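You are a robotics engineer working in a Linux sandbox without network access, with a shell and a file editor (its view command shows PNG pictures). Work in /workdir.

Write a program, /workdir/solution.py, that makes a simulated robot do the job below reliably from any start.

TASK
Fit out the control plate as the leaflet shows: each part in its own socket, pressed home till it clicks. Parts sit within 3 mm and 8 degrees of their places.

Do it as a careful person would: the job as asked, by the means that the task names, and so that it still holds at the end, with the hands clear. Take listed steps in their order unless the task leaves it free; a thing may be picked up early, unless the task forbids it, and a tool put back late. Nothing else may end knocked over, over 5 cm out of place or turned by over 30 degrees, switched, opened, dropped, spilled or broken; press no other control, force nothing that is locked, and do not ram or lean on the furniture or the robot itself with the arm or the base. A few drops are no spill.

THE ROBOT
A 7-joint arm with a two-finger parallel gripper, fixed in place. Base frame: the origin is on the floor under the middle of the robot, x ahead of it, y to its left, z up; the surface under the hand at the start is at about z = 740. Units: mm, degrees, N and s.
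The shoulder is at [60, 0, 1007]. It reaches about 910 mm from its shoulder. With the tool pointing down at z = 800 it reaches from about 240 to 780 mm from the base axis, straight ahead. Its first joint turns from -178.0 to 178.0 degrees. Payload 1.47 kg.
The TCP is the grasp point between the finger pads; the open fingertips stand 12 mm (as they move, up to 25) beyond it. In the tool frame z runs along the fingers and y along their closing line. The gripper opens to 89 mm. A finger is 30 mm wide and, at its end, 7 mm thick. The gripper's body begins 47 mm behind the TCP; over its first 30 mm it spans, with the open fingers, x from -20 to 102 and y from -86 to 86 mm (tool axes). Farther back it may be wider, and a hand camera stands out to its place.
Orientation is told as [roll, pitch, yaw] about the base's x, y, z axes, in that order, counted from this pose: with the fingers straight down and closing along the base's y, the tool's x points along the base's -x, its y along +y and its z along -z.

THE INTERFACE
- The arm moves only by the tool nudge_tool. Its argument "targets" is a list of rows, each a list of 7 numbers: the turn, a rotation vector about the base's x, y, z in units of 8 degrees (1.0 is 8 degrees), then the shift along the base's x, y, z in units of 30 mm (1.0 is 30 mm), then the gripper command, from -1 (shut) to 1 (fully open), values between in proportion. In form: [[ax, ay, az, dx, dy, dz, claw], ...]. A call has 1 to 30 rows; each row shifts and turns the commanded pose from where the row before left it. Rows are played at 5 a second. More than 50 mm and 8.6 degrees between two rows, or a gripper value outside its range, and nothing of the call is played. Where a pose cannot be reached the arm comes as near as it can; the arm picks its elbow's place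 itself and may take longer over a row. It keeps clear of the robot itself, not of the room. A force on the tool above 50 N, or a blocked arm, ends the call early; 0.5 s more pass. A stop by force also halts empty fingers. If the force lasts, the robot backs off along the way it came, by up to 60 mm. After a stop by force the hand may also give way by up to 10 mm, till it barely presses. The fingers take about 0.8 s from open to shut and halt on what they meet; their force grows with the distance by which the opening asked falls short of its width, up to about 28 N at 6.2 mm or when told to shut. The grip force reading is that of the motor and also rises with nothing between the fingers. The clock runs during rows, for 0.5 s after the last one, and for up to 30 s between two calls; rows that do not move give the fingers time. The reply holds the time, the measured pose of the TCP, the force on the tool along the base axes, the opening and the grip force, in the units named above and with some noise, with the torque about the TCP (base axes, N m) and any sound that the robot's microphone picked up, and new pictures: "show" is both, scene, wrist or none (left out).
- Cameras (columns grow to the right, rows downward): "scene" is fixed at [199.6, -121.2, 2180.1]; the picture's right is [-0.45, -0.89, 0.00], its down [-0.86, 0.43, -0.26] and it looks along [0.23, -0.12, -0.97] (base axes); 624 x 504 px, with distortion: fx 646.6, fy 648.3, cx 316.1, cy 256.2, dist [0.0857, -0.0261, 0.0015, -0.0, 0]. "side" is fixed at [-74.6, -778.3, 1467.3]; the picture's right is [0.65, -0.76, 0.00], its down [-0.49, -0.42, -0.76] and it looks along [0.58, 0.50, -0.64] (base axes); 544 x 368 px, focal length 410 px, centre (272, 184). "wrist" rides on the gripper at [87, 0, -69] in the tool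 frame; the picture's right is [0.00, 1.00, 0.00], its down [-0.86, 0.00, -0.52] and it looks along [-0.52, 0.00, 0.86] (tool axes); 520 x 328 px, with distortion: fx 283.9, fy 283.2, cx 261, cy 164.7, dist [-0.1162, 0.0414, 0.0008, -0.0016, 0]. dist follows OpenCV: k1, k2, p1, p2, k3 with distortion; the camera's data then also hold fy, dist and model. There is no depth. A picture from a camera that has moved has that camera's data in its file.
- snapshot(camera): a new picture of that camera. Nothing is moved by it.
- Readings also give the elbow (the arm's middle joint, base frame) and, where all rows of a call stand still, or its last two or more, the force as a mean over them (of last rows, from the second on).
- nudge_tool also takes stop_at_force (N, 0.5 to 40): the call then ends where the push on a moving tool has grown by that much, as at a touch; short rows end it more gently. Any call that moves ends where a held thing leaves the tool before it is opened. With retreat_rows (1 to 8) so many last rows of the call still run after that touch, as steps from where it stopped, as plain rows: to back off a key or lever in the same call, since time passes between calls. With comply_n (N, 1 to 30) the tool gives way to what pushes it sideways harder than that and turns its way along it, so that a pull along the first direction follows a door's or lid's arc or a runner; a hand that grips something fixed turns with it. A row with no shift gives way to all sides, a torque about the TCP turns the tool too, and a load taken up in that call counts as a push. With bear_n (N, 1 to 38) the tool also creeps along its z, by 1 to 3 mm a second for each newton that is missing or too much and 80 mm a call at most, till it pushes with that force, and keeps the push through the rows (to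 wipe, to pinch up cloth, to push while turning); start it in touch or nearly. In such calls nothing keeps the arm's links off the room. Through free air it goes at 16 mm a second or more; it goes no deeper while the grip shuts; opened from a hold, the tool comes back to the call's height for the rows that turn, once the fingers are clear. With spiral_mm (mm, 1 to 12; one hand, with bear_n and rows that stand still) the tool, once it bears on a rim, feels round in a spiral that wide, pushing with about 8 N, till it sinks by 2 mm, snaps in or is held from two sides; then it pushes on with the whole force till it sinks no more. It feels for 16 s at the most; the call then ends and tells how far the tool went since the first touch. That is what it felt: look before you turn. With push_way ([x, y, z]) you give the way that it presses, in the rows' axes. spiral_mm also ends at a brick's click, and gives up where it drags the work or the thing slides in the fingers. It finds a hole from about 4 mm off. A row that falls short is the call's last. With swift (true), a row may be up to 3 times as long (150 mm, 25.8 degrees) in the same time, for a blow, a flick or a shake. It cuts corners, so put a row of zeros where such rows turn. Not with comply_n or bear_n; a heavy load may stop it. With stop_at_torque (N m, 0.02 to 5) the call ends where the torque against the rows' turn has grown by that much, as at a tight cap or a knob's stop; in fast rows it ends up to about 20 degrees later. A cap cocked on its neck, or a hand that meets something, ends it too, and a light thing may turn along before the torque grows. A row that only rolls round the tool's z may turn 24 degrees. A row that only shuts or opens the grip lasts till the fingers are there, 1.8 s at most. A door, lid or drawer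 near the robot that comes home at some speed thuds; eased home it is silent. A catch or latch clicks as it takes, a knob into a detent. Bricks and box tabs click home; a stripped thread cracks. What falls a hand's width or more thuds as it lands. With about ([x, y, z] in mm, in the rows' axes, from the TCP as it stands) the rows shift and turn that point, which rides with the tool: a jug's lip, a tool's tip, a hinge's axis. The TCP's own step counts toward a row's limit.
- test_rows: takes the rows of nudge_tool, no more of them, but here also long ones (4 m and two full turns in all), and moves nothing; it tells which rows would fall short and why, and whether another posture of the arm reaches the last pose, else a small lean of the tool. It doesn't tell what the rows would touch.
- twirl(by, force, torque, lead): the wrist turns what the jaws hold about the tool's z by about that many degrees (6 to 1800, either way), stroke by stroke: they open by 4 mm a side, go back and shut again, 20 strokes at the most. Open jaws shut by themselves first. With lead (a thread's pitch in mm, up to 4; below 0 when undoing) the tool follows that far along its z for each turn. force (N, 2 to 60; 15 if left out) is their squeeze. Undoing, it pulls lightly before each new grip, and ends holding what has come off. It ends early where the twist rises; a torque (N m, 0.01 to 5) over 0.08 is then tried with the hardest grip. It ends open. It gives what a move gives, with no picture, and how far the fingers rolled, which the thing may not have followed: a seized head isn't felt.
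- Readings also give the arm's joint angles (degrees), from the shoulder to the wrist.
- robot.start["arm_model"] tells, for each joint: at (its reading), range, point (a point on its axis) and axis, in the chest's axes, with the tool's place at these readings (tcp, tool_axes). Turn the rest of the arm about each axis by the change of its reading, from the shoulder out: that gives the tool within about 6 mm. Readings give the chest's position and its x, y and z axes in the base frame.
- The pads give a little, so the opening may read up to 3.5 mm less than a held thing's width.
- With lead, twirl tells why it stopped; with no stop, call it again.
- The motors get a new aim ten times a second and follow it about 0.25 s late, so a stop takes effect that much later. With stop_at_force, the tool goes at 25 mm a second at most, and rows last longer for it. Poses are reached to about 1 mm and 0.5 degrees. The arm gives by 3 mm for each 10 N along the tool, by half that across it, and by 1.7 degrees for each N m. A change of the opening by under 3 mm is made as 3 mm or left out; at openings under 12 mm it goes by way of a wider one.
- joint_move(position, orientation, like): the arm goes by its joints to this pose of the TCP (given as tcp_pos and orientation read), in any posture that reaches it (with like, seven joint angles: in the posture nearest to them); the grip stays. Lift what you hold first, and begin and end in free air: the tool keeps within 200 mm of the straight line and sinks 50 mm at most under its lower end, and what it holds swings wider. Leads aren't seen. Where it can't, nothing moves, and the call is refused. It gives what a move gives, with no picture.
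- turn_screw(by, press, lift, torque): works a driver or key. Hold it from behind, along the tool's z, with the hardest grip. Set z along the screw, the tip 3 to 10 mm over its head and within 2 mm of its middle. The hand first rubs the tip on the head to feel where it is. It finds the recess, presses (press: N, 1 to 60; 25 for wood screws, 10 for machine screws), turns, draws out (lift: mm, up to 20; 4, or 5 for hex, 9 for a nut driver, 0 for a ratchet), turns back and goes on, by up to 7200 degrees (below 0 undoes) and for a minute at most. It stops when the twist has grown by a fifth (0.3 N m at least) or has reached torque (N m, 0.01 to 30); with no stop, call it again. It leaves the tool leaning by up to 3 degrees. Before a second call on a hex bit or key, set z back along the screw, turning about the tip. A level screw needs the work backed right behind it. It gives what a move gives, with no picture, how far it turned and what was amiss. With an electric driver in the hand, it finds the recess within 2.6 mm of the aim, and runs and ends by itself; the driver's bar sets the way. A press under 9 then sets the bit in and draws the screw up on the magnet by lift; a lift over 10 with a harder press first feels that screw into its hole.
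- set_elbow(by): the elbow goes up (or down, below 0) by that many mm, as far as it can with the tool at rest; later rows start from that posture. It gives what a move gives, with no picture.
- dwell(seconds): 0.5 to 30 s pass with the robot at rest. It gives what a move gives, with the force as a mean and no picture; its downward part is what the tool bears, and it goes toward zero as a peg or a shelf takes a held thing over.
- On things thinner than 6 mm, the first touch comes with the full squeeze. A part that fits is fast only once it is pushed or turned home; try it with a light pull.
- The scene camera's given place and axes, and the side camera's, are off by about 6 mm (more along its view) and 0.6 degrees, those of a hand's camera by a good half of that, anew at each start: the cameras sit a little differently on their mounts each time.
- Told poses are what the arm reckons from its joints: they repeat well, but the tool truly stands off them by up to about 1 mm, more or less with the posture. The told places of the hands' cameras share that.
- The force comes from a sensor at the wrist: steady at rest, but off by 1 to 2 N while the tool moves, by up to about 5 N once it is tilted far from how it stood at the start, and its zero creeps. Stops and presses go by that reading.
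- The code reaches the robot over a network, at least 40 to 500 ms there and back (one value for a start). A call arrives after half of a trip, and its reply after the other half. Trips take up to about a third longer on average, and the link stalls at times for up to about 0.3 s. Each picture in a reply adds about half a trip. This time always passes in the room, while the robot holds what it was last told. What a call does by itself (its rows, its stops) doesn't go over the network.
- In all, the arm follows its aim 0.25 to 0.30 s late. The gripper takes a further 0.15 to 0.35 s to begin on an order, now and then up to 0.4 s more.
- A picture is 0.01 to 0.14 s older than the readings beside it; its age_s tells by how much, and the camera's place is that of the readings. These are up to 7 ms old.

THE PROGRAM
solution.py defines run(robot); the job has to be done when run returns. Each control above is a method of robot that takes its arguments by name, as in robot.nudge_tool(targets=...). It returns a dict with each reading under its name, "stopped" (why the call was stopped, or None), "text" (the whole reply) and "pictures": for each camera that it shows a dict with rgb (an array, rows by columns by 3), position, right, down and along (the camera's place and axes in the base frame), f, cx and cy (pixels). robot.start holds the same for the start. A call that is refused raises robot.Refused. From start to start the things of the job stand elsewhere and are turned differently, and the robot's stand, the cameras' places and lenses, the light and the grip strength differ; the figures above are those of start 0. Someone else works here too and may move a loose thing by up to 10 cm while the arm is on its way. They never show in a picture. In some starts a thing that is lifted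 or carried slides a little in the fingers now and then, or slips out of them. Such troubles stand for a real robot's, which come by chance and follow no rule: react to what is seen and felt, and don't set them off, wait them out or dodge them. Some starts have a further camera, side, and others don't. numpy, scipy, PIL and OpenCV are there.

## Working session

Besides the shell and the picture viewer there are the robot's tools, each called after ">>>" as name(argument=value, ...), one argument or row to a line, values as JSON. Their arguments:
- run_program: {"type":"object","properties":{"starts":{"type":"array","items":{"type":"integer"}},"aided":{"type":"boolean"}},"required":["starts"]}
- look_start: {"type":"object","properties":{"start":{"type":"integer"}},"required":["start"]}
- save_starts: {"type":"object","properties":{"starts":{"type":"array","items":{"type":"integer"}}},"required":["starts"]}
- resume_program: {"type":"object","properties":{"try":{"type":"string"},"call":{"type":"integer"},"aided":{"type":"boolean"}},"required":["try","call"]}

Start 0 reads:
time_s: 0.0
tcp_pos: [395.4, 51.8, 1068.0]
orientation: [-0.1, 0.1, 0.0]
ft_force: [0.0, 0.0, 0.0]
wrist_torque: [0.0, 0.0, 0.0]
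opening: 88.8
grasp_force: 0.1
joint angles: [81.5, -49.5, -46.9, 123.4, -33.8, 94.5, -136.1]
elbow: [68.9, -203.1, 1225.1]
chest position: [-0.1, 0.0, 1006.9]
chest axes: [[1.0, 0.0, 0.0], [0.0, 1.0, 0.0], [0.0, 0.0, 1.0]]
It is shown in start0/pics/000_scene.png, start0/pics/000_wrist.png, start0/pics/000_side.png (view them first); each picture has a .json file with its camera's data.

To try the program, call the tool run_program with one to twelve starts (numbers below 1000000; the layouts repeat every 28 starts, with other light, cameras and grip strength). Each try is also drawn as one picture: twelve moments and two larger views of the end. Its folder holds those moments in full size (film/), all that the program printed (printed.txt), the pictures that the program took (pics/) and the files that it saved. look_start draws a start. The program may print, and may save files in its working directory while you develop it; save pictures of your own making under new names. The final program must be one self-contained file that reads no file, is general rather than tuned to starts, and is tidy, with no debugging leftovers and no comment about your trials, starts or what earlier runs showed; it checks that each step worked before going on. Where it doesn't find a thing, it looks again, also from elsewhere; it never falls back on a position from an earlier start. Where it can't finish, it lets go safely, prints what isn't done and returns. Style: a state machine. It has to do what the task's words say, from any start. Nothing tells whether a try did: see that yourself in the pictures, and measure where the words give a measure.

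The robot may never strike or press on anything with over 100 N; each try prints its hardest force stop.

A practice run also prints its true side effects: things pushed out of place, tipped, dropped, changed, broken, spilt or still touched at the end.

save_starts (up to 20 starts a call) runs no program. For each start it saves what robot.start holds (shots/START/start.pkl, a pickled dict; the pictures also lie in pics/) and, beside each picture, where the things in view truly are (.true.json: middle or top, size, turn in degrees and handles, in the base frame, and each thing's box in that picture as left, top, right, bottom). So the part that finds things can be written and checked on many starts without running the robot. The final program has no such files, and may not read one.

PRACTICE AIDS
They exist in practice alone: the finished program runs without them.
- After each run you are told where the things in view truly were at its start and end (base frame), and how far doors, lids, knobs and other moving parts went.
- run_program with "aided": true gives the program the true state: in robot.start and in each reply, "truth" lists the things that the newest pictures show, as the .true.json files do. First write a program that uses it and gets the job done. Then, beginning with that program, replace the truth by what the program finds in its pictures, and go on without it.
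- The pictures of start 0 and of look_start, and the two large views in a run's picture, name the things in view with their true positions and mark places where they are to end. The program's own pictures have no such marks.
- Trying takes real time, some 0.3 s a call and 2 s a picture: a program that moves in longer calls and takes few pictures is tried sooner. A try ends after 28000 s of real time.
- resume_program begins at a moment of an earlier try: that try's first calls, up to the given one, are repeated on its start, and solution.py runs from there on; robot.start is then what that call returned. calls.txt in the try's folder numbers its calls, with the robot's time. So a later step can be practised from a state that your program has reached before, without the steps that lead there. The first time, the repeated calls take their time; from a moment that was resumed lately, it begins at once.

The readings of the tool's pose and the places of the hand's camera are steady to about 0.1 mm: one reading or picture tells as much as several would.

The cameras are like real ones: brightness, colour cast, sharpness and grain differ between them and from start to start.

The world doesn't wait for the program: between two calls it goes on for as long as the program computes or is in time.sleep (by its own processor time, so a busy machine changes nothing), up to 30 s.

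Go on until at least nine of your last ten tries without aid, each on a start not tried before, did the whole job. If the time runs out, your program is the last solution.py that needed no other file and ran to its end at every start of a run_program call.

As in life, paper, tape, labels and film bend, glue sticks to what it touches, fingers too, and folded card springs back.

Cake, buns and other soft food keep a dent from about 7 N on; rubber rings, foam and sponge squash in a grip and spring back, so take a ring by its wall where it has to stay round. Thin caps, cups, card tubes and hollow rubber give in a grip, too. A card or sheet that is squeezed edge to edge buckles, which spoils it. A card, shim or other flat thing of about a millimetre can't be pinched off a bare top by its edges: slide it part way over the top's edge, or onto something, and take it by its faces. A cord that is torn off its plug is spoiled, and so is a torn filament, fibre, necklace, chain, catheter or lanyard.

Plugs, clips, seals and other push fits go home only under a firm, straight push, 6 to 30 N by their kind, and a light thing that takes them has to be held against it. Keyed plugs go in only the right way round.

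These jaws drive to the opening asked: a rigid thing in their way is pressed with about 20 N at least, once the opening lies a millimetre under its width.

```bash
cd /workdir; ls -laR . | head -50; cat start0/pics/*.json; nproc; python3 -V
```

```text
.:
total 16
drwxr-xr-x  4 agent agent 4096 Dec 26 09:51 .
drwxr-xr-x 22 root  root  4096 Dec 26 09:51 ..
drwxr-xr-x  2 agent agent 4096 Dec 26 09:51 pics
drwxr-xr-x  3 agent agent 4096 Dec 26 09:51 start0

./pics:
total 8
drwxr-xr-x 2 agent agent 4096 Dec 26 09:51 .
drwxr-xr-x 4 agent agent 4096 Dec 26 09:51 ..

./start0:
total 12
drwxr-xr-x 3 agent agent 4096 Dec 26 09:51 .
drwxr-xr-x 4 agent agent 4096 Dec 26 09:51 ..
drwxr-xr-x 2 agent agent 4096 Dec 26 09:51 pics

./start0/pics:
total 1104
drwxr-xr-x 2 agent agent   4096 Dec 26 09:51 .
drwxr-xr-x 3 agent agent   4096 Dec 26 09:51 ..
-rw-r--r-- 1 agent agent    273 Jan  1  1970 000_scene.json
-rw-r--r-- 1 agent agent 503641 Jan  1  1970 000_scene.png
-rw-r--r-- 1 agent agent    197 Jan  1  1970 000_side.json
-rw-r--r-- 1 agent agent 362176 Jan  1  1970 000_side.png
-rw-r--r-- 1 agent agent    273 Jan  1  1970 000_wrist.json
-rw-r--r-- 1 agent agent 239741 Jan  1  1970 000_wrist.png
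{"position": [199.6, -121.2, 2180.1], "right": [-0.4479, -0.8941, 0.0], "down": [-0.863, 0.4323, -0.2615], "along": [0.2338, -0.1171, -0.9652], "f": 646.6, "cx": 316.1, "cy": 256.2, "fy": 648.3, "dist": [0.0857, -0.0261, 0.0015, -0.0, 0], "model": "radial", "age_s": 0.057}{"position": [-74.6, -778.3, 1467.3], "right": [0.6508, -0.7592, 0.0], "down": [-0.4896, -0.4197, -0.7642], "along": [0.5802, 0.4974, -0.6449], "f": 409.7, "cx": 272.0, "cy": 184.0, "age_s": 0.059}{"position": [309.9, 52.2, 1136.8], "right": [0.0019, 1.0, -0.0031], "down": [0.8558, -0.0001, 0.5173], "along": [0.5173, -0.0037, -0.8558], "f": 283.9, "cx": 261.0, "cy": 164.7, "fy": 283.2, "dist": [-0.1162, 0.0414, 0.0008, -0.0016, 0], "model": "radial", "age_s": 0.025}2
Python 3.13.15
```

View /workdir/start0/pics/000_scene.png

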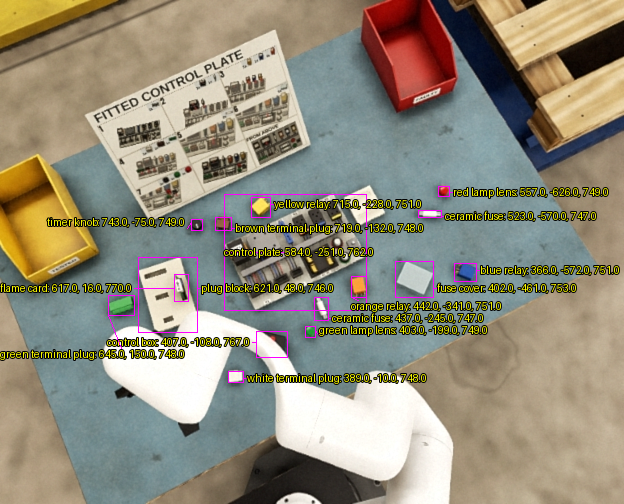

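View /workdir/start0/pics/000_wrist.png

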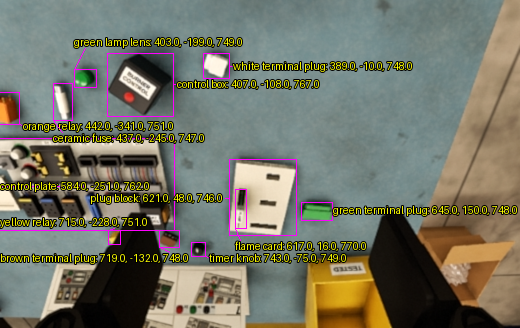

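View /workdir/start0/pics/000_side.png

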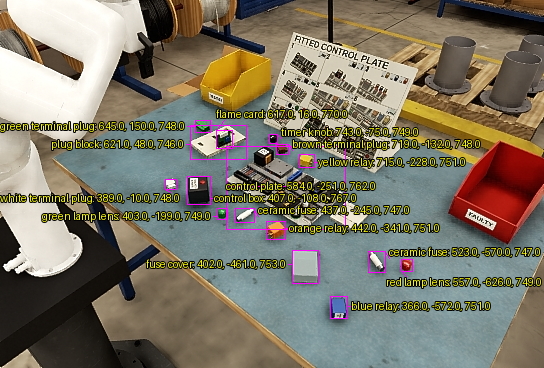

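>>> save_starts(
  starts=[0,1,2,3,4,5,6,7,8,9,10,11,12,13],
)

```text
shots/0: start.pkl, pics/000_scene.true.json, pics/000_wrist.true.json, pics/000_side.true.json
shots/1: start.pkl, pics/000_scene.true.json, pics/000_wrist.true.json, pics/000_side.true.json
shots/2: start.pkl, pics/000_scene.true.json, pics/000_wrist.true.json, pics/000_side.true.json
shots/3: start.pkl, pics/000_scene.true.json, pics/000_wrist.true.json, pics/000_side.true.json
shots/4: start.pkl, pics/000_scene.true.json, pics/000_wrist.true.json, pics/000_side.true.json
shots/5: start.pkl, pics/000_scene.true.json, pics/000_wrist.true.json, pics/000_side.true.json
shots/6: start.pkl, pics/000_scene.true.json, pics/000_wrist.true.json, pics/000_side.true.json
shots/7: start.pkl, pics/000_scene.true.json, pics/000_wrist.true.json, pics/000_side.true.json
shots/8: start.pkl, pics/000_scene.true.json, pics/000_wrist.true.json, pics/000_side.true.json
shots/9: start.pkl, pics/000_scene.true.json, pics/000_wrist.true.json, pics/000_side.true.json
shots/10: start.pkl, pics/000_scene.true.json, pics/000_wrist.true.json, pics/000_side.true.json
shots/11: start.pkl, pics/000_scene.true.json, pics/000_wrist.true.json, pics/000_side.true.json
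shots/12: start.pkl, pics/000_scene.true.json, pics/000_wrist.true.json, pics/000_side.true.json
shots/13: start.pkl, pics/000_scene.true.json, pics/000_wrist.true.json, pics/000_side.true.json
```

>>> look_start(
  start=1,
)

```text
time_s: 0.0
tcp_pos: [428.3, 22.8, 1053.4]
orientation: [0.0, -0.1, -0.1]
ft_force: [0.0, 0.0, 0.0]
wrist_torque: [0.0, 0.0, 0.0]
opening: 88.7
grasp_force: 0.0
joint angles: [79.7, -46.0, -52.7, 121.5, -35.0, 90.4, -143.0]
elbow: [66.9, -192.9, 1233.0]
chest position: [0.0, -0.0, 1007.0]
chest axes: [[1.0, 0.0, 0.0], [0.0, 1.0, 0.0], [0.0, 0.0, 1.0]]
pictures: runs/002_start1/pics/000_scene.png, runs/002_start1/pics/000_wrist.png, runs/002_start1/pics/000_side.png
```

```bash
cd /workdir; cat shots/0/pics/000_scene.true.json; echo; python3 -c "
import pickle
d=pickle.load(open('shots/0/start.pkl','rb'))
for k,v in d.items():
    if k=='pictures':
        for c,p in v.items(): print(c,{a:(b if a!='rgb' else b.shape) for a,b in p.items()})
    else: print(k,v)
"; ls -R shots/0 runs; pip list 2>/dev/null; free -g; which gcc g++ cc clang
```

```text
{"time_s": 0.0, "things": [{"name": "control plate", "centre": [584.0, -251.0, 762.0], "size": [280.0, 170.0, 44.0], "yaw": -91.0, "tilt": 0, "foot_top_z": [740.0, 784.0], "box": [224, 194, 366, 310]}, {"name": "control box", "centre": [407.0, -108.0, 767.0], "size": [56.0, 52.0, 55.0], "yaw": 50.0, "tilt": 0, "foot_top_z": [740.0, 795.0], "box": [256, 331, 287, 357]}, {"name": "orange relay", "centre": [442.0, -341.0, 751.0], "size": [22.0, 28.0, 40.0], "yaw": 166.0, "tilt": 90, "foot_top_z": [740.0, 762.0], "box": [351, 276, 366, 297]}, {"name": "blue relay", "centre": [366.0, -572.0, 751.0], "size": [22.0, 28.0, 40.0], "yaw": 42.0, "tilt": 90, "foot_top_z": [740.0, 762.0], "box": [454, 263,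 476, 281]}, {"name": "yellow relay", "centre": [715.0, -228.0, 751.0], "size": [22.0, 28.0, 40.0], "yaw": -72.0, "tilt": 90, "foot_top_z": [740.0, 762.0], "box": [251, 197, 270, 217]}, {"name": "flame card", "centre": [617.0, 16.0, 770.0], "size": [12.0, 52.0, 50.0], "yaw": -98.0, "tilt": 0, "foot_top_z": [745.0, 795.0], "box": [174, 274, 188, 301]}, {"name": "green terminal plug", "centre": [645.0, 150.0, 748.0], "size": [51.0, 16.0, 28.0], "yaw": 83.0, "tilt": 90, "foot_top_z": [740.0, 756.0], "box": [108, 295, 134, 315]}, {"name": "brown terminal plug", "centre": [719.0, -132.0, 748.0], "size": [30.0, 16.0, 28.0], "yaw": -124.0, "tilt": 90, "foot_top_z": [740.0, 756.0], "box": [215, 217, 231, 230]}, {"name": "white terminal plug", "centre": [389.0, -10.0, 748.0], "size": [23.0, 16.0, 28.0], "yaw": 157.0, "tilt": 90, "foot_top_z": [740.0, 756.0], "box": [228, 371, 243, 382]}, {"name": "ceramic fuse", "centre": [523.0, -570.0, 747.0], "size": [51.0, 14.0, 14.0], "yaw": -120.0, "tilt": 0, "foot_top_z": [740.0, 754.0], "box": [418, 210, 441, 217]}, {"name": "ceramic fuse", "centre": [437.0, -245.0, 747.0], "size": [51.0, 14.0, 14.0], "yaw": -6.0, "tilt": 0, "foot_top_z": [740.0, 754.0], "box": [314, 297, 328, 320]}, {"name": "fuse cover", "centre": [402.0, -461.0, 753.0], "size": [66.0, 54.0, 27.0], "yaw": -142.0, "tilt": 0, "foot_top_z": [740.0, 767.0], "box": [395, 261, 433, 297]}, {"name": "red lamp lens", "centre": [557.0, -626.0, 749.0], "size": [22.0, 22.0, 19.0], "yaw": -154.0, "tilt": 0, "foot_top_z": [740.0, 759.0], "box": [438, 186, 449, 196]}, {"name": "green lamp lens", "centre": [403.0, -199.0, 749.0], "size": [22.0, 22.0, 19.0], "yaw": -24.0, "tilt": 0, "foot_top_z": [740.0, 759.0], "box": [305, 326, 315, 337]}, {"name": "timer knob", "centre": [743.0, -75.0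, 749.0], "size": [23.0, 23.0, 18.0], "yaw": 88.0, "tilt": 0, "foot_top_z": [740.0, 758.0], "box": [191, 219, 202, 230]}, {"name": "plug block", "centre": [621.0, 48.0, 746.0], "size": [96.0, 148.0, 12.0], "yaw": -98.0, "tilt": 0, "foot_top_z": [740.0, 752.0], "box": [138, 257, 197, 332]}]}
stopped None
text time_s: 0.0
tcp_pos: [395.4, 51.8, 1068.0]
orientation: [-0.1, 0.1, 0.0]
ft_force: [0.0, 0.0, 0.0]
wrist_torque: [0.0, 0.0, 0.0]
opening: 88.8
grasp_force: 0.1
joint angles: [81.5, -49.5, -46.9, 123.4, -33.8, 94.5, -136.1]
elbow: [68.9, -203.1, 1225.1]
chest position: [-0.1, 0.0, 1006.9]
chest axes: [[1.0, 0.0, 0.0], [0.0, 1.0, 0.0], [0.0, 0.0, 1.0]]
time_s 0.0
tcp_pos [395.4, 51.8, 1068.0]
orientation [-0.1, 0.1, 0.0]
ft_force [0.0, 0.0, 0.0]
wrist_torque [0.0, 0.0, 0.0]
opening 88.8
grasp_force 0.1
joint angles [81.5, -49.5, -46.9, 123.4, -33.8, 94.5, -136.1]
elbow [68.9, -203.1, 1225.1]
chest position [-0.1, 0.0, 1006.9]
chest axes [[1.0, 0.0, 0.0], [0.0, 1.0, 0.0], [0.0, 0.0, 1.0]]
scene {'position': array([ 199.6, -121.2, 2180.1]), 'right': array([-0.4479, -0.8941,  0.    ]), 'down': array([-0.863 ,  0.4323, -0.2615]), 'along': array([ 0.2338, -0.1171, -0.9652]), 'f': 646.6, 'cx': 316.1, 'cy': 256.2, 'fy': 648.3, 'dist': array([ 0.0857, -0.0261,  0.0015, -0.    ,  0.    ]), 'model': 'radial', 'age_s': 0.057, 'rgb': (504, 624, 3)}
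wrist {'position': array([ 309.9,   52.2, 1136.8]), 'right': array([ 0.0019,  1.    , -0.0031]), 'down': array([ 8.558e-01, -1.000e-04,  5.173e-01]), 'along': array([ 0.5173, -0.0037, -0.8558]), 'f': 283.9, 'cx': 261.0, 'cy': 164.7, 'fy': 283.2, 'dist': array([-0.1162,  0.0414,  0.0008, -0.0016,  0.    ]), 'model': 'radial', 'age_s': 0.025, 'rgb': (328, 520, 3)}
side {'position': array([ -74.6, -778.3, 1467.3]), 'right': array([ 0.6508, -0.7592,  0.    ]), 'down': array([-0.4896, -0.4197, -0.7642]), 'along': array([ 0.5802,  0.4974, -0.6449]), 'f': 409.7, 'cx': 272.0, 'cy': 184.0, 'age_s': 0.059, 'rgb': (368, 544, 3)}
arm_model {'at': [81.54, -49.45, -46.89, 123.39, -33.78, 94.47, -136.13], 'range': [[-175.0, 175.0], [-116.0, 118.0], [-175.0, 175.0], [-3.0, 181.0], [-175.0, 175.0], [-95.0, 178.0], [-175.0, 175.0]], 'point': [[60.0, 0.0, 0.0], [60.0, 0.0, 0.0], [27.2, -220.2, 190.5], [68.6, -202.8, 217.7], [341.2, -0.7, 307.9], [341.2, -0.7, 307.9], [395.8, 51.9, 210.8]], 'axis': [[0.0, 0.0, 1.0], [-0.9891, 0.1471, 0.0], [-0.1118, -0.7516, 0.6501], [-0.6062, 0.5699, 0.5547], [0.719, 0.6908, 0.0759], [-0.6929, 0.7211, 0.0005], [-0.0018, -0.001, -1.0]], 'slides': [False, False, False, False, False, False, False], 'tcp': [395.6, 51.7, 61.0], 'tool_axes': [[-1.0, 0.0002, 0.0018], [0.0002, 1.0, -0.001], [-0.0018, -0.001, -1.0]]}
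runs:
002_start1

runs/002_start1:
pics

runs/002_start1/pics:
000_scene.json
000_scene.png
000_side.json
000_side.png
000_wrist.json
000_wrist.png

shots/0:
pics
start.pkl

shots/0/pics:
000_scene.json
000_scene.png
000_scene.true.json
000_side.json
000_side.png
000_side.true.json
000_wrist.json
000_wrist.png
000_wrist.true.json
               total        used        free      shared  buff/cache   available
Mem:               3           0           3           0           0           3
Swap:              0           0           0which: no gcc in (/usr/local/sbin:/usr/local/bin:/usr/sbin:/usr/bin:/sbin:/bin)
which: no g++ in (/usr/local/sbin:/usr/local/bin:/usr/sbin:/usr/bin:/sbin:/bin)
which: no cc in (/usr/local/sbin:/usr/local/bin:/usr/sbin:/usr/bin:/sbin:/bin)
which: no clang in (/usr/local/sbin:/usr/local/bin:/usr/sbin:/usr/bin:/sbin:/bin)
```

View /workdir/runs/002_start1/pics/000_scene.png

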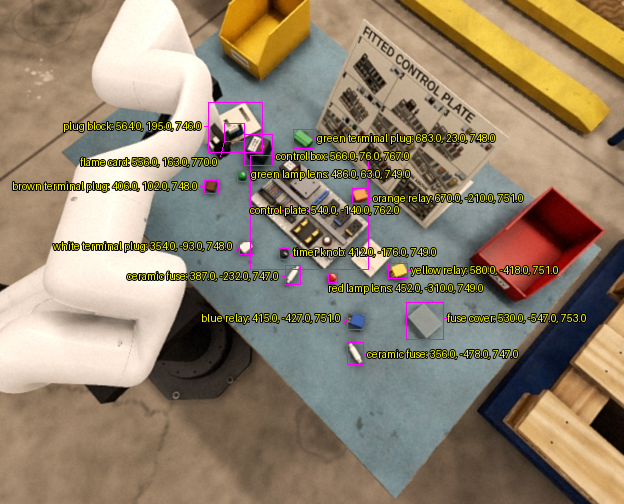

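>>> save_starts(
  starts=[14,15,16,17,18,19,20,21,22,23,24,25,26,27],
)

```text
shots/14: start.pkl, pics/000_scene.true.json, pics/000_wrist.true.json, pics/000_side.true.json
shots/15: start.pkl, pics/000_scene.true.json, pics/000_wrist.true.json, pics/000_side.true.json
shots/16: start.pkl, pics/000_scene.true.json, pics/000_wrist.true.json, pics/000_side.true.json
shots/17: start.pkl, pics/000_scene.true.json, pics/000_wrist.true.json, pics/000_side.true.json
shots/18: start.pkl, pics/000_scene.true.json, pics/000_wrist.true.json, pics/000_side.true.json
shots/19: start.pkl, pics/000_scene.true.json, pics/000_wrist.true.json, pics/000_side.true.json
shots/20: start.pkl, pics/000_scene.true.json, pics/000_wrist.true.json, pics/000_side.true.json
shots/21: start.pkl, pics/000_scene.true.json, pics/000_wrist.true.json, pics/000_side.true.json
shots/22: start.pkl, pics/000_scene.true.json, pics/000_wrist.true.json, pics/000_side.true.json
shots/23: start.pkl, pics/000_scene.true.json, pics/000_wrist.true.json, pics/000_side.true.json
shots/24: start.pkl, pics/000_scene.true.json, pics/000_wrist.true.json, pics/000_side.true.json
shots/25: start.pkl, pics/000_scene.true.json, pics/000_wrist.true.json, pics/000_side.true.json
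shots/26: start.pkl, pics/000_scene.true.json, pics/000_wrist.true.json, pics/000_side.true.json
shots/27: start.pkl, pics/000_scene.true.json, pics/000_wrist.true.json, pics/000_side.true.json
```

```bash
cd /workdir; cat > lay.py <<'E'
import json,glob,pickle,numpy as np
for s in range(28):
    T={}
    for f in sorted(glob.glob(f'shots/{s}/pics/*.true.json')):
        for t in json.load(open(f))['things']:
            T[(t['name'],tuple(t['centre']))]=t
    d=pickle.load(open(f'shots/{s}/start.pkl','rb'))
    print('START',s,d['tcp_pos'],d['orientation'],list(d['pictures']),d['pictures']['scene']['position'],d['pictures']['scene']['rgb'].shape,d['pictures']['wrist']['rgb'].shape,d['pictures']['wrist']['f'],len(T))
    print('   '+'; '.join(f"{t['name']} {[int(x) for x in t['centre']]} y{int(t['yaw'])} t{t['tilt']}" for t in T.values()) if s<6 else '   '+'; '.join(f"{t['name']} {[int(x) for x in t['centre']]} y{int(t['yaw'])}" for t in T.values() if t['name'] in('control plate','plug block','flame card')))
E
python3 lay.py; python3 -c "
import cv2,scipy,numpy,PIL;print(cv2.__version__,scipy.__version__,numpy.__version__,PIL.__version__)
import pkgutil;print([m.name for m in pkgutil.iter_modules() if 'site-packages' in str(m.module_finder)])"
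```

```text
START 0 [395.4, 51.8, 1068.0] [-0.1, 0.1, 0.0] ['scene', 'wrist', 'side'] [ 199.6 -121.2 2180.1] (504, 624, 3) (328, 520, 3) 283.9 16
   control plate [584, -251, 762] y-91 t0; control box [407, -108, 767] y50 t0; orange relay [442, -341, 751] y166 t90; blue relay [366, -572, 751] y42 t90; yellow relay [715, -228, 751] y-72 t90; flame card [617, 16, 770] y-98 t0; green terminal plug [645, 150, 748] y83 t90; brown terminal plug [719, -132, 748] y-124 t90; white terminal plug [389, -10, 748] y157 t90; ceramic fuse [523, -570, 747] y-120 t0; ceramic fuse [437, -245, 747] y-6 t0; fuse cover [402, -461, 753] y-142 t0; red lamp lens [557, -626, 749] y-154 t0; green lamp lens [403, -199, 749] y-24 t0; timer knob [743, -75, 749] y88 t0; plug block [621, 48, 746] y-98 t0
START 1 [428.3, 22.8, 1053.4] [0.0, -0.1, -0.1] ['scene', 'wrist', 'side'] [ 261.7 -449.4 1754.1] (504, 624, 3) (328, 520, 3) 283.9 16
   control plate [540, -140, 762] y-90 t0; control box [566, 76, 767] y21 t0; orange relay [670, -210, 751] y-25 t90; blue relay [415, -427, 751] y116 t90; yellow relay [580, -418, 751] y156 t90; flame card [556, 163, 770] y-104 t0; green terminal plug [683, 23, 748] y94 t90; brown terminal plug [406, 102, 748] y35 t90; white terminal plug [354, -93, 748] y-96 t90; ceramic fuse [356, -478, 747] y75 t0; ceramic fuse [387, -232, 747] y-168 t0; fuse cover [530, -547, 753] y-97 t0; red lamp lens [452, -310, 749] y178 t0; green lamp lens [486, 63, 749] y-22 t0; timer knob [412, -176, 749] y-171 t0; plug block [564, 195, 746] y-104 t0
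START 2 [227.7, -438.2, 1043.1] [0.0, 0.0, 0.1] ['scene', 'wrist', 'side'] [ 238.2 -378.6 1801.3] (504, 624, 3) (328, 520, 3) 283.9 16
   control plate [403, -191, 762] y-8 t0; control box [656, -47, 767] y54 t0; orange relay [572, -36, 751] y-15 t90; blue relay [628, -143, 751] y-135 t90; yellow relay [549, -500, 751] y-55 t90; flame card [563, 88, 770] y-87 t0; green terminal plug [504, -35, 748] y-16 t90; brown terminal plug [692, 57, 748] y165 t90; white terminal plug [685, 209, 748] y-39 t90; ceramic fuse [431, -505, 747] y-36 t0; ceramic fuse [679, -248, 747] y-172 t0; fuse cover [354, -376, 753] y-138 t0; red lamp lens [717, -502, 749] y-32 t0; green lamp lens [624, -246, 749] y98 t0; timer knob [414, 218, 749] y128 t0; fuse cradle [560, -395, 744] y-90 t0
START 3 [406.5, 191.0, 1076.1] [-0.1, 0.0, 0.0] ['scene', 'wrist', 'side'] [ 264.5 -145.3 1825.3] (504, 624, 3) (328, 520, 3) 283.9 16
   control plate [645, -38, 762] y95 t0; control box [470, -105, 767] y38 t0; orange relay [505, -229, 751] y-82 t90; blue relay [449, -384, 751] y171 t90; yellow relay [395, -503, 751] y-35 t90; flame card [585, 192, 770] y-90 t0; green terminal plug [739, 225, 748] y93 t90; brown terminal plug [469, -9, 748] y-58 t90; white terminal plug [505, 77, 748] y-140 t90; ceramic fuse [399, -219, 747] y-83 t0; ceramic fuse [708, -236, 747] y113 t0; fuse cover [640, -441, 753] y-23 t0; red lamp lens [695, -359, 749] y-56 t0; green lamp lens [421, 327, 749] y147 t0; timer knob [499, 134, 749] y139 t0; plug block [585, 225, 746] y-90 t0
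START 4 [346.0, 158.2, 1020.7] [0.0, 0.0, 0.0] ['scene', 'wrist', 'side'] [ 255.2 -265.  1849.4] (504, 624, 3) (328, 520, 3) 283.9 16
   control plate [590, -140, 762] y-90 t0; control box [409, -62, 767] y90 t0; orange relay [372, -214, 751] y55 t90; blue relay [732, -283, 751] y66 t90; yellow relay [406, -592, 751] y80 t90; flame card [464, 164, 770] y-115 t0; green terminal plug [726, 149, 748] y-165 t90; brown terminal plug [741, 30, 748] y71 t90; white terminal plug [648, 290, 748] y103 t90; ceramic fuse [404, -346, 747] y95 t0; ceramic fuse [722, -196, 747] y54 t0; fuse cover [724, -439, 753] y137 t0; red lamp lens [437, -415, 749] y-30 t0; green lamp lens [403, 24, 749] y14 t0; timer knob [719, -131, 749] y127 t0; plug block [478, 194, 746] y-115 t0
START 5 [383.8, -247.3, 1071.0] [0.0, 0.0, 0.0] ['scene', 'wrist', 'side'] [  99.7  301.3 1790. ] (504, 624, 3) (328, 520, 3) 283.9 16
   control plate [536, 206, 762] y-91 t0; control box [334, 293, 767] y-84 t0; orange relay [380, -122, 751] y121 t90; blue relay [482, -99, 751] y-175 t90; yellow relay [527, -228, 751] y27 t90; flame card [477, 514, 770] y-93 t0; green terminal plug [672, 305, 748] y149 t90; brown terminal plug [591, 579, 748] y11 t90; white terminal plug [541, 403, 748] y-155 t90; ceramic fuse [331, 172, 747] y-20 t0; ceramic fuse [655, 38, 747] y-75 t0; fuse cover [426, -28, 753] y103 t0; red lamp lens [761, -119, 749] y33 t0; green lamp lens [336, 424, 749] y151 t0; timer knob [669, 230, 749] y-134 t0; fuse cradle [560, 5, 744] y-90 t0
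START 6 [454.9, 84.3, 1053.3] [-0.1, 0.0, 0.0] ['scene', 'wrist', 'side'] [ 651.1   47.3 2160.5] (504, 624, 3) (328, 520, 3) 283.9 16
   control plate [613, 181, 762] y96; flame card [615, 486, 770] y-96
START 7 [456.4, -77.5, 1093.3] [0.0, 0.0, 0.0] ['scene', 'wrist', 'side'] [ 206.   -83.8 2105.5] (504, 624, 3) (328, 520, 3) 283.9 16
   control plate [430, 76, 762] y-175; flame card [566, 378, 770] y-60
START 8 [410.6, -341.9, 1063.0] [0.0, -0.1, 0.0] ['scene', 'wrist', 'side'] [ 270.7 -291.5 1867.6] (504, 624, 3) (328, 520, 3) 283.9 16
   control plate [576, -240, 762] y-98; flame card [535, 42, 770] y-90
START 9 [259.9, -358.7, 995.7] [0.0, 0.0, 0.0] ['scene', 'wrist', 'side'] [ 276.7  -57.  1805.2] (504, 624, 3) (328, 520, 3) 283.9 16
   control plate [440, -249, 762] y-149; flame card [544, 59, 770] y-103
START 10 [306.7, -388.3, 1008.7] [-0.1, 0.0, 0.1] ['scene', 'wrist', 'side'] [ 223.    80.1 1814.8] (504, 624, 3) (328, 520, 3) 283.9 16
   control plate [540, -190, 762] y-90; flame card [535, 92, 770] y-90
START 11 [251.5, -322.1, 1019.2] [0.0, 0.0, 0.0] ['scene', 'wrist', 'side'] [ 291.9  -41.6 1771.3] (504, 624, 3) (328, 520, 3) 283.9 16
   control plate [425, -174, 762] y169; flame card [560, 143, 770] y-71
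START 12 [141.3, -329.0, 1087.2] [0.0, 0.0, 0.0] ['scene', 'wrist', 'side'] [ 310.3   87.9 1792.6] (504, 624, 3) (328, 520, 3) 283.9 15
   control plate [445, -216, 762] y90; flame card [498, 70, 770] y-70
START 13 [438.8, -147.9, 1018.0] [0.0, 0.0, 0.0] ['scene', 'wrist', 'side'] [ 193.5   58.7 2159.9] (504, 624, 3) (328, 520, 3) 283.9 16
   control plate [560, -29, 762] y-92; flame card [585, 242, 770] y-90
START 14 [337.9, 160.6, 1071.9] [0.0, 0.1, -0.1] ['scene', 'wrist', 'side'] [  73.2  200.7 2172.9] (504, 624, 3) (328, 520, 3) 283.9 16
   control plate [530, 7, 762] y-90; flame card [535, 275, 770] y-83; plug block [531, 308, 746] y-83
START 15 [462.7, 16.5, 1013.2] [-0.1, 0.0, 0.1] ['scene', 'wrist', 'side'] [ 327.5 -574.  1824.6] (504, 624, 3) (328, 520, 3) 283.9 16
   control plate [590, -190, 762] y-90; flame card [659, 32, 770] y-83; plug block [655, 65, 746] y-83
START 16 [364.0, -326.6, 1000.3] [0.0, 0.0, 0.0] ['scene', 'wrist', 'side'] [ 247.8  138.6 1846.2] (504, 624, 3) (328, 520, 3) 283.9 16
   control plate [590, -90, 762] y-90; flame card [602, 205, 770] y-84
START 17 [199.0, -415.0, 1006.3] [0.0, 0.0, 0.1] ['scene', 'wrist', 'side'] [ 324.9 -118.  1831.6] (504, 624, 3) (328, 520, 3) 283.9 16
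   control plate [540, -240, 762] y-90; flame card [548, -50, 770] y-86
START 18 [269.0, -279.6, 1026.5] [0.0, 0.0, 0.0] ['scene', 'wrist', 'side'] [ 263.4 -203.8 1894.7] (504, 624, 3) (328, 520, 3) 283.9 16
   control plate [547, -159, 762] y-90; flame card [541, 85, 770] y-91
START 19 [446.0, 123.6, 1036.1] [0.0, -0.1, -0.1] ['scene', 'wrist', 'side'] [ 229.   243.9 2142.6] (504, 624, 3) (328, 520, 3) 283.9 16
   control plate [610, -85, 762] y-94; flame card [594, 125, 770] y-90; plug block [594, 158, 746] y-90
START 20 [449.2, 25.0, 1003.1] [0.0, -0.1, -0.1] ['scene', 'wrist', 'side'] [ 141.  -151.4 2168.4] (504, 624, 3) (328, 520, 3) 283.9 16
   control plate [585, 13, 762] y96; flame card [417, 301, 770] y-89
START 21 [295.4, -319.6, 1049.0] [0.0, 0.0, 0.0] ['scene', 'wrist', 'side'] [ 186.   265.7 1825. ] (504, 624, 3) (328, 520, 3) 283.9 16
   control plate [536, 13, 762] y-90; flame card [533, 239, 770] y-104
START 22 [252.0, -319.5, 1002.1] [0.2, -0.1, -0.1] ['scene', 'wrist', 'side'] [ 282.4 -379.7 1808.7] (504, 624, 3) (328, 520, 3) 283.9 16
   control plate [561, -39, 762] y-90; flame card [552, 187, 770] y-72
START 23 [312.8, -330.3, 1042.2] [0.0, 0.0, 0.0] ['scene', 'wrist', 'side'] [  47.1 -519.  2095.6] (504, 624, 3) (328, 520, 3) 283.9 16
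   control plate [534, -198, 762] y-87; flame card [534, 80, 770] y-92
START 24 [410.2, -145.3, 1074.4] [0.1, 0.0, 0.0] ['scene', 'wrist', 'side'] [ 103.7 -617.1 2141.5] (504, 624, 3) (328, 520, 3) 283.9 16
   control plate [559, -233, 762] y-88; flame card [535, 42, 770] y-90; plug block [535, 75, 746] y-90
START 25 [433.5, -162.3, 991.2] [0.0, 0.0, 0.0] ['scene', 'wrist', 'side'] [ 299.2 -162.9 1804.2] (504, 624, 3) (328, 520, 3) 283.9 16
   control plate [385, -203, 762] y-8; flame card [538, 77, 770] y-93; plug block [539, 110, 746] y-93
START 26 [287.4, -270.8, 1009.1] [0.0, 0.0, 0.0] ['scene', 'wrist', 'side'] [ 339.2 -114.7 1830.7] (504, 624, 3) (328, 520, 3) 283.9 15
   control plate [649, -97, 762] y-90; flame card [635, 192, 770] y-90
START 27 [177.5, -328.5, 1043.2] [0.1, -0.1, 0.0] ['scene', 'wrist', 'side'] [ 104.1 -150.8 2181.2] (504, 624, 3) (328, 520, 3) 283.9 15
   control plate [530, -123, 762] y-152; flame card [585, 142, 770] y-90
4.12.0 1.16.1 2.3.5 12.3.0
['OpenGL', 'PIL', 'absl', 'etils', 'fsspec', 'glfw', 'importlib_resources', 'mujoco', 'numpy', 'scipy', 'typing_extensions', 'zipp']
```

```bash
cd /workdir; cat > lay2.py <<'E'
import json,glob,pickle,numpy as np,cv2
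allT={}
for s in range(28):
    T={}
    for f in sorted(glob.glob(f'shots/{s}/pics/*.true.json')):
        for t in json.load(open(f))['things']:
            T[(t['name'],tuple(t['centre']))]=t
    for t in T.values():
        allT.setdefault(t['name'],[]).append((s,tuple(t['size']),t['tilt'],tuple(t['foot_top_z']),t['centre'], [k for k in t if k not in('name','centre','size','yaw','tilt','foot_top_z','box')]))
for n,l in allT.items():
    print(n,len(l),set((x[1],x[2],x[3],tuple(x[5])) for x in l))
    c=np.array([x[4] for x in l]); r=np.hypot(c[:,0],c[:,1])
    print('    ',c.min(0),c.max(0),r.min(),r.max(), [x[0] for x in l] if len(l)<28 else '')
ims=[pickle.load(open(f'shots/{s}/start.pkl','rb'))['pictures']['scene']['rgb'] for s in range(28)]
for k in range(0,28,6):
    a=ims[k:k+6]
    while len(a)<6: a.append(np.zeros_like(ims[0]))
    cv2.imwrite(f'/tmp/m{k//6}.png',np.vstack([np.hstack(a[:3]),np.hstack(a[3:])])[:,:,::-1])
E
python3 lay2.py
```

```text
control plate 28 {((280.0, 170.0, 44.0), 0, (740.0, 784.0), ())}
     [ 385. -251.  762.] [649. 206. 762.] 435.2401635878748 656.2088082310386 
control box 28 {((56.0, 52.0, 55.0), 0, (740.0, 795.0), ())}
     [ 304. -108.  767.] [727. 353. 767.] 307.77426793024785 756.7225383190328 
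orange relay 28 {((22.0, 28.0, 40.0), 90, (740.0, 762.0), ())}
     [ 296. -605.  751.] [755.  38. 751.] 373.64287762514624 855.0584775323849 
blue relay 28 {((22.0, 28.0, 40.0), 90, (740.0, 762.0), ())}
     [ 277. -596.  751.] [732. -43. 751.] 448.5398533017997 784.8012487247966 
yellow relay 28 {((22.0, 28.0, 40.0), 90, (740.0, 762.0), ())}
     [ 361. -631.  751.] [752. 127. 751.] 424.33241686206344 840.244012177415 
flame card 28 {((12.0, 52.0, 50.0), 0, (745.0, 795.0), ())}
     [417. -50. 770.] [659. 514. 770.] 492.1300641090727 783.8501132231851 
green terminal plug 28 {((51.0, 16.0, 28.0), 90, (740.0, 756.0), ())}
     [ 305. -199.  748.] [755. 414. 748.] 312.0592892384394 773.902448632901 
brown terminal plug 28 {((30.0, 16.0, 28.0), 90, (740.0, 756.0), ())}
     [ 360. -132.  748.] [757. 579. 748.] 360.01249978299364 827.3584471074191 
white terminal plug 28 {((23.0, 16.0, 28.0), 90, (740.0, 756.0), ())}
     [ 328. -275.  748.] [732. 448. 748.] 358.62096982747676 794.3802615876102 
ceramic fuse 56 {((51.0, 14.0, 14.0), 175, (739.0, 755.0), ()), ((51.0, 14.0, 14.0), 0, (740.0, 754.0), ())}
     [ 296. -637.  747.] [764. 172. 747.] 373.02144710458674 845.2721455247416 
fuse cover 28 {((66.0, 54.0, 27.0), 0, (740.0, 767.0), ())}
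     [ 339. -687.  753.] [741.  32. 753.] 381.0472411657116 889.4908656079612 
red lamp lens 28 {((22.0, 22.0, 19.0), 0, (740.0, 759.0), ())}
     [ 329. -626.  749.] [ 761. -119.  749.] 441.4906567527789 875.2673877164623 
green lamp lens 28 {((22.0, 22.0, 19.0), 0, (740.0, 759.0), ())}
     [ 334. -246.  749.] [824. 424. 749.] 403.71400768365714 855.7669075162933 
timer knob 28 {((23.0, 23.0, 18.0), 0, (740.0, 758.0), ())}
     [ 305. -203.  749.] [887. 430. 749.] 309.9193443462347 902.9562558618219 
plug block 9 {((96.0, 148.0, 12.0), 0, (740.0, 752.0), ())}
     [478.  48. 746.] [655. 308. 746.] 515.8682002217233 658.2172893505609 [0, 1, 3, 4, 14, 15, 19, 24, 25]
fuse cradle 16 {((68.0, 76.0, 8.0), 0, (740.0, 748.0), ())}
     [ 560. -445.  744.] [610.   5. 744.] 560.0223209837266 755.0662222613325 [2, 5, 6, 7, 8, 9, 10, 11, 13, 16, 17, 18, 20, 21, 22, 23]
```

View /tmp/m0.png

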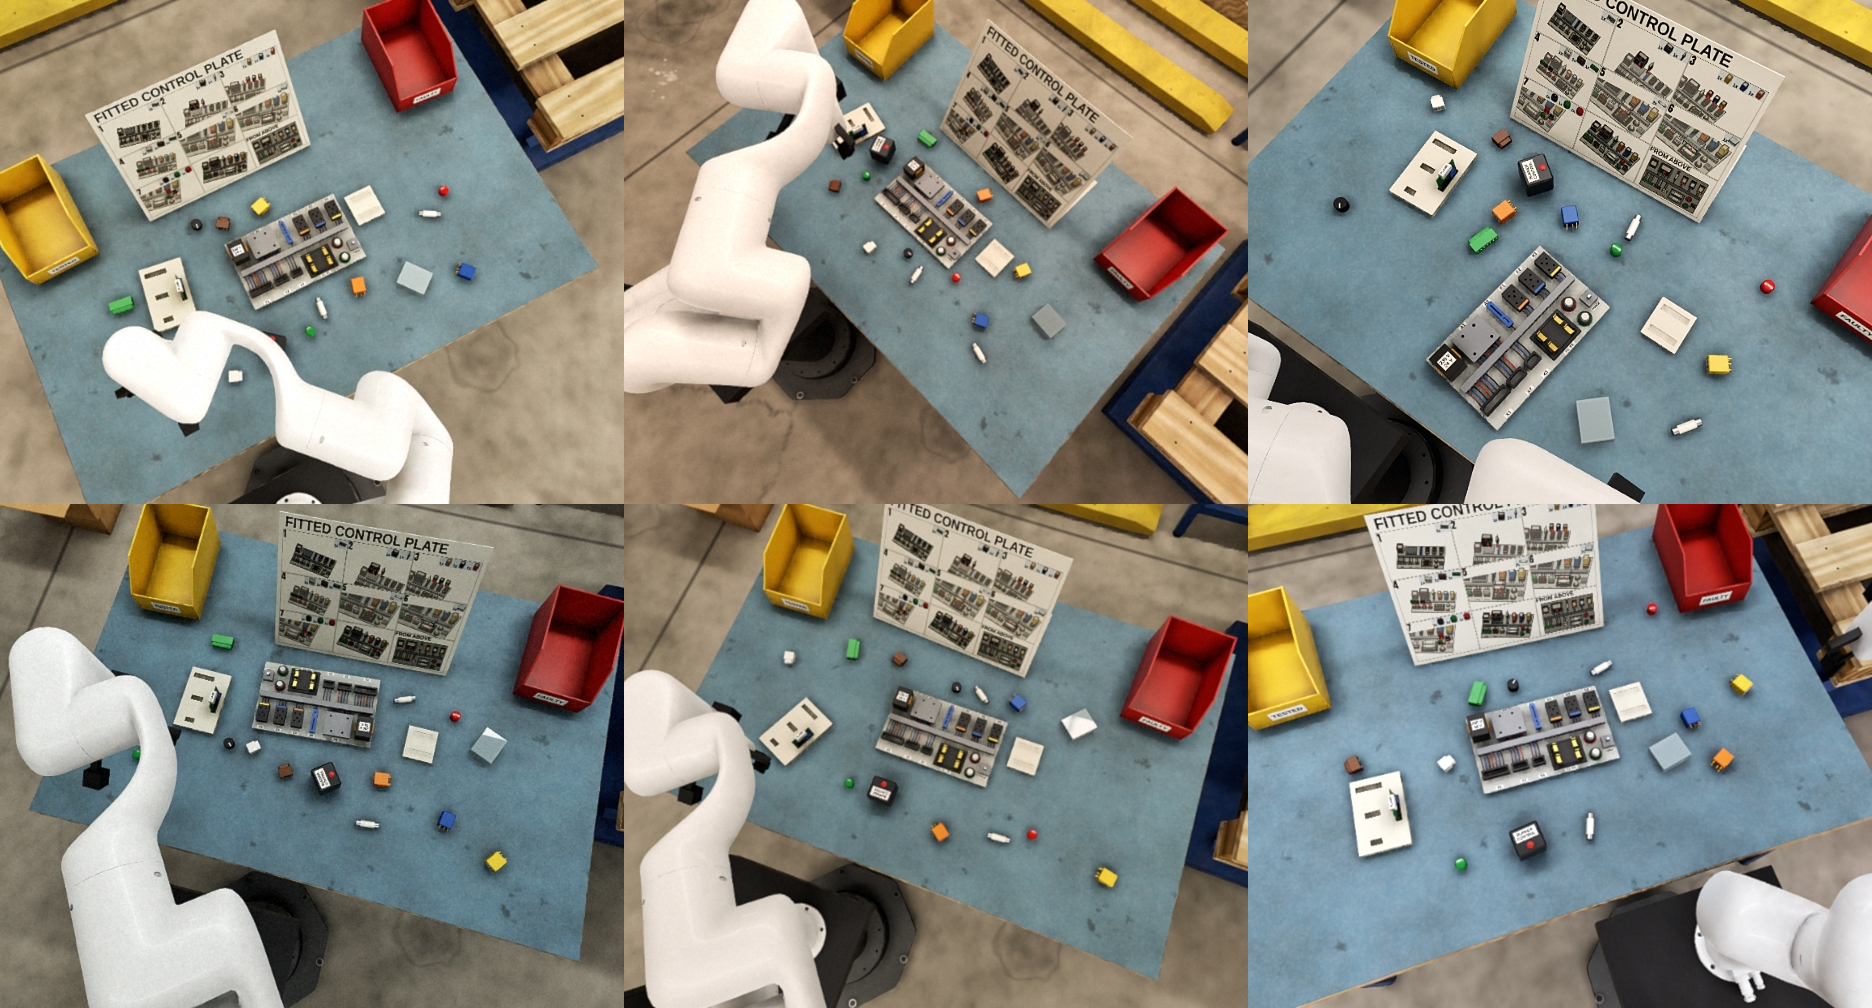

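View /tmp/m1.png

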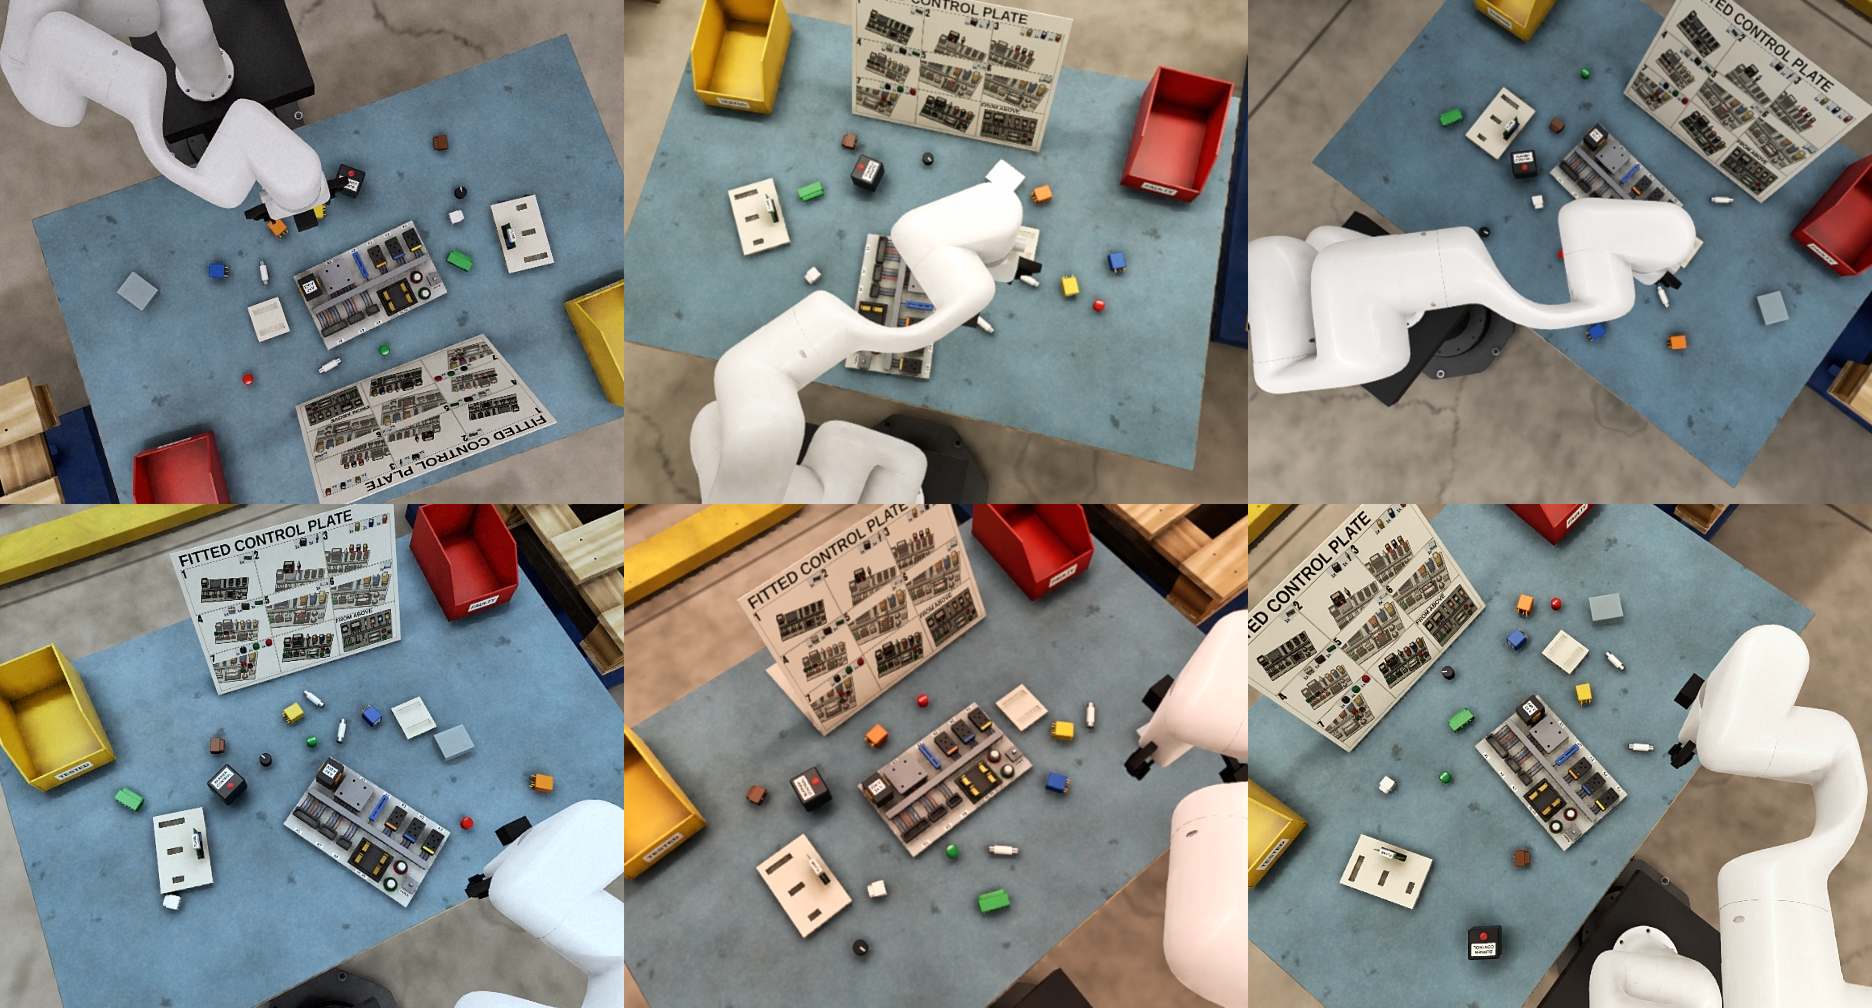

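```bash
cd /workdir; cat > solution.py <<'E'
import numpy as np, cv2, pickle
from scipy.spatial.transform import Rotation as Rot
R0=np.diag([-1.,1,-1])
def Rof(o): return Rot.from_euler('xyz',o,degrees=True).as_matrix()@R0
def ori(R): return Rot.from_matrix(R@R0).as_euler('xyz',degrees=True)
def run(robot):
    st=[robot.start]
    def go(p,R,g=1,show=None):
        r=st[0]; p0=np.array(r['tcp_pos']); Ra=Rof(r['orientation'])
        rv=np.degrees(Rot.from_matrix(R@Ra.T).as_rotvec()); d=np.array(p)-p0
        n=int(max(1,np.ceil(np.linalg.norm(d)/40),np.ceil(np.linalg.norm(rv)/8)))
        rows=[list(rv/n/8)+list(d/n/30)+[g]]*n
        for k in range(0,n,28):
            r=robot.nudge_tool(targets=rows[k:k+28]+[[0]*6+[g]])
        st[0]=r; print(p,r['text'])
        return r
    def snap(n,c='wrist'):
        r=robot.snapshot(camera=c); pickle.dump(r,open(n+'.pkl','wb')); return r
    print([k for k in dir(robot) if k[0]!='_'])
    print(robot.start.get('truth'))
    # the camera looks along +x for the leaflet
    for i,(p,o) in enumerate([([650,-150,1020],[0,-25,0]),([720,-150,980],[0,-30,0]),([760,-50,1000],[0,-30,0]),([760,-250,1000],[0,-30,0]),([730,-50,900],[0,-30,0]),([730,-250,900],[0,-30,0]),([730,-150,900],[0,-30,0])]):
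        go(p,Rof(o)); snap(f'l{i}')
    for i,(p,o) in enumerate([([584,-251,950],[0,0,0]),([584,-251,880],[0,0,0]),([584,-171,850],[0,0,0]),([584,-331,850],[0,0,0]),([620,48,850],[0,0,0]),([560,-445,850],[0,0,0])]):
        go(p,Rof(o)); snap(f'p{i}')
E
```

```text
(no output)
```

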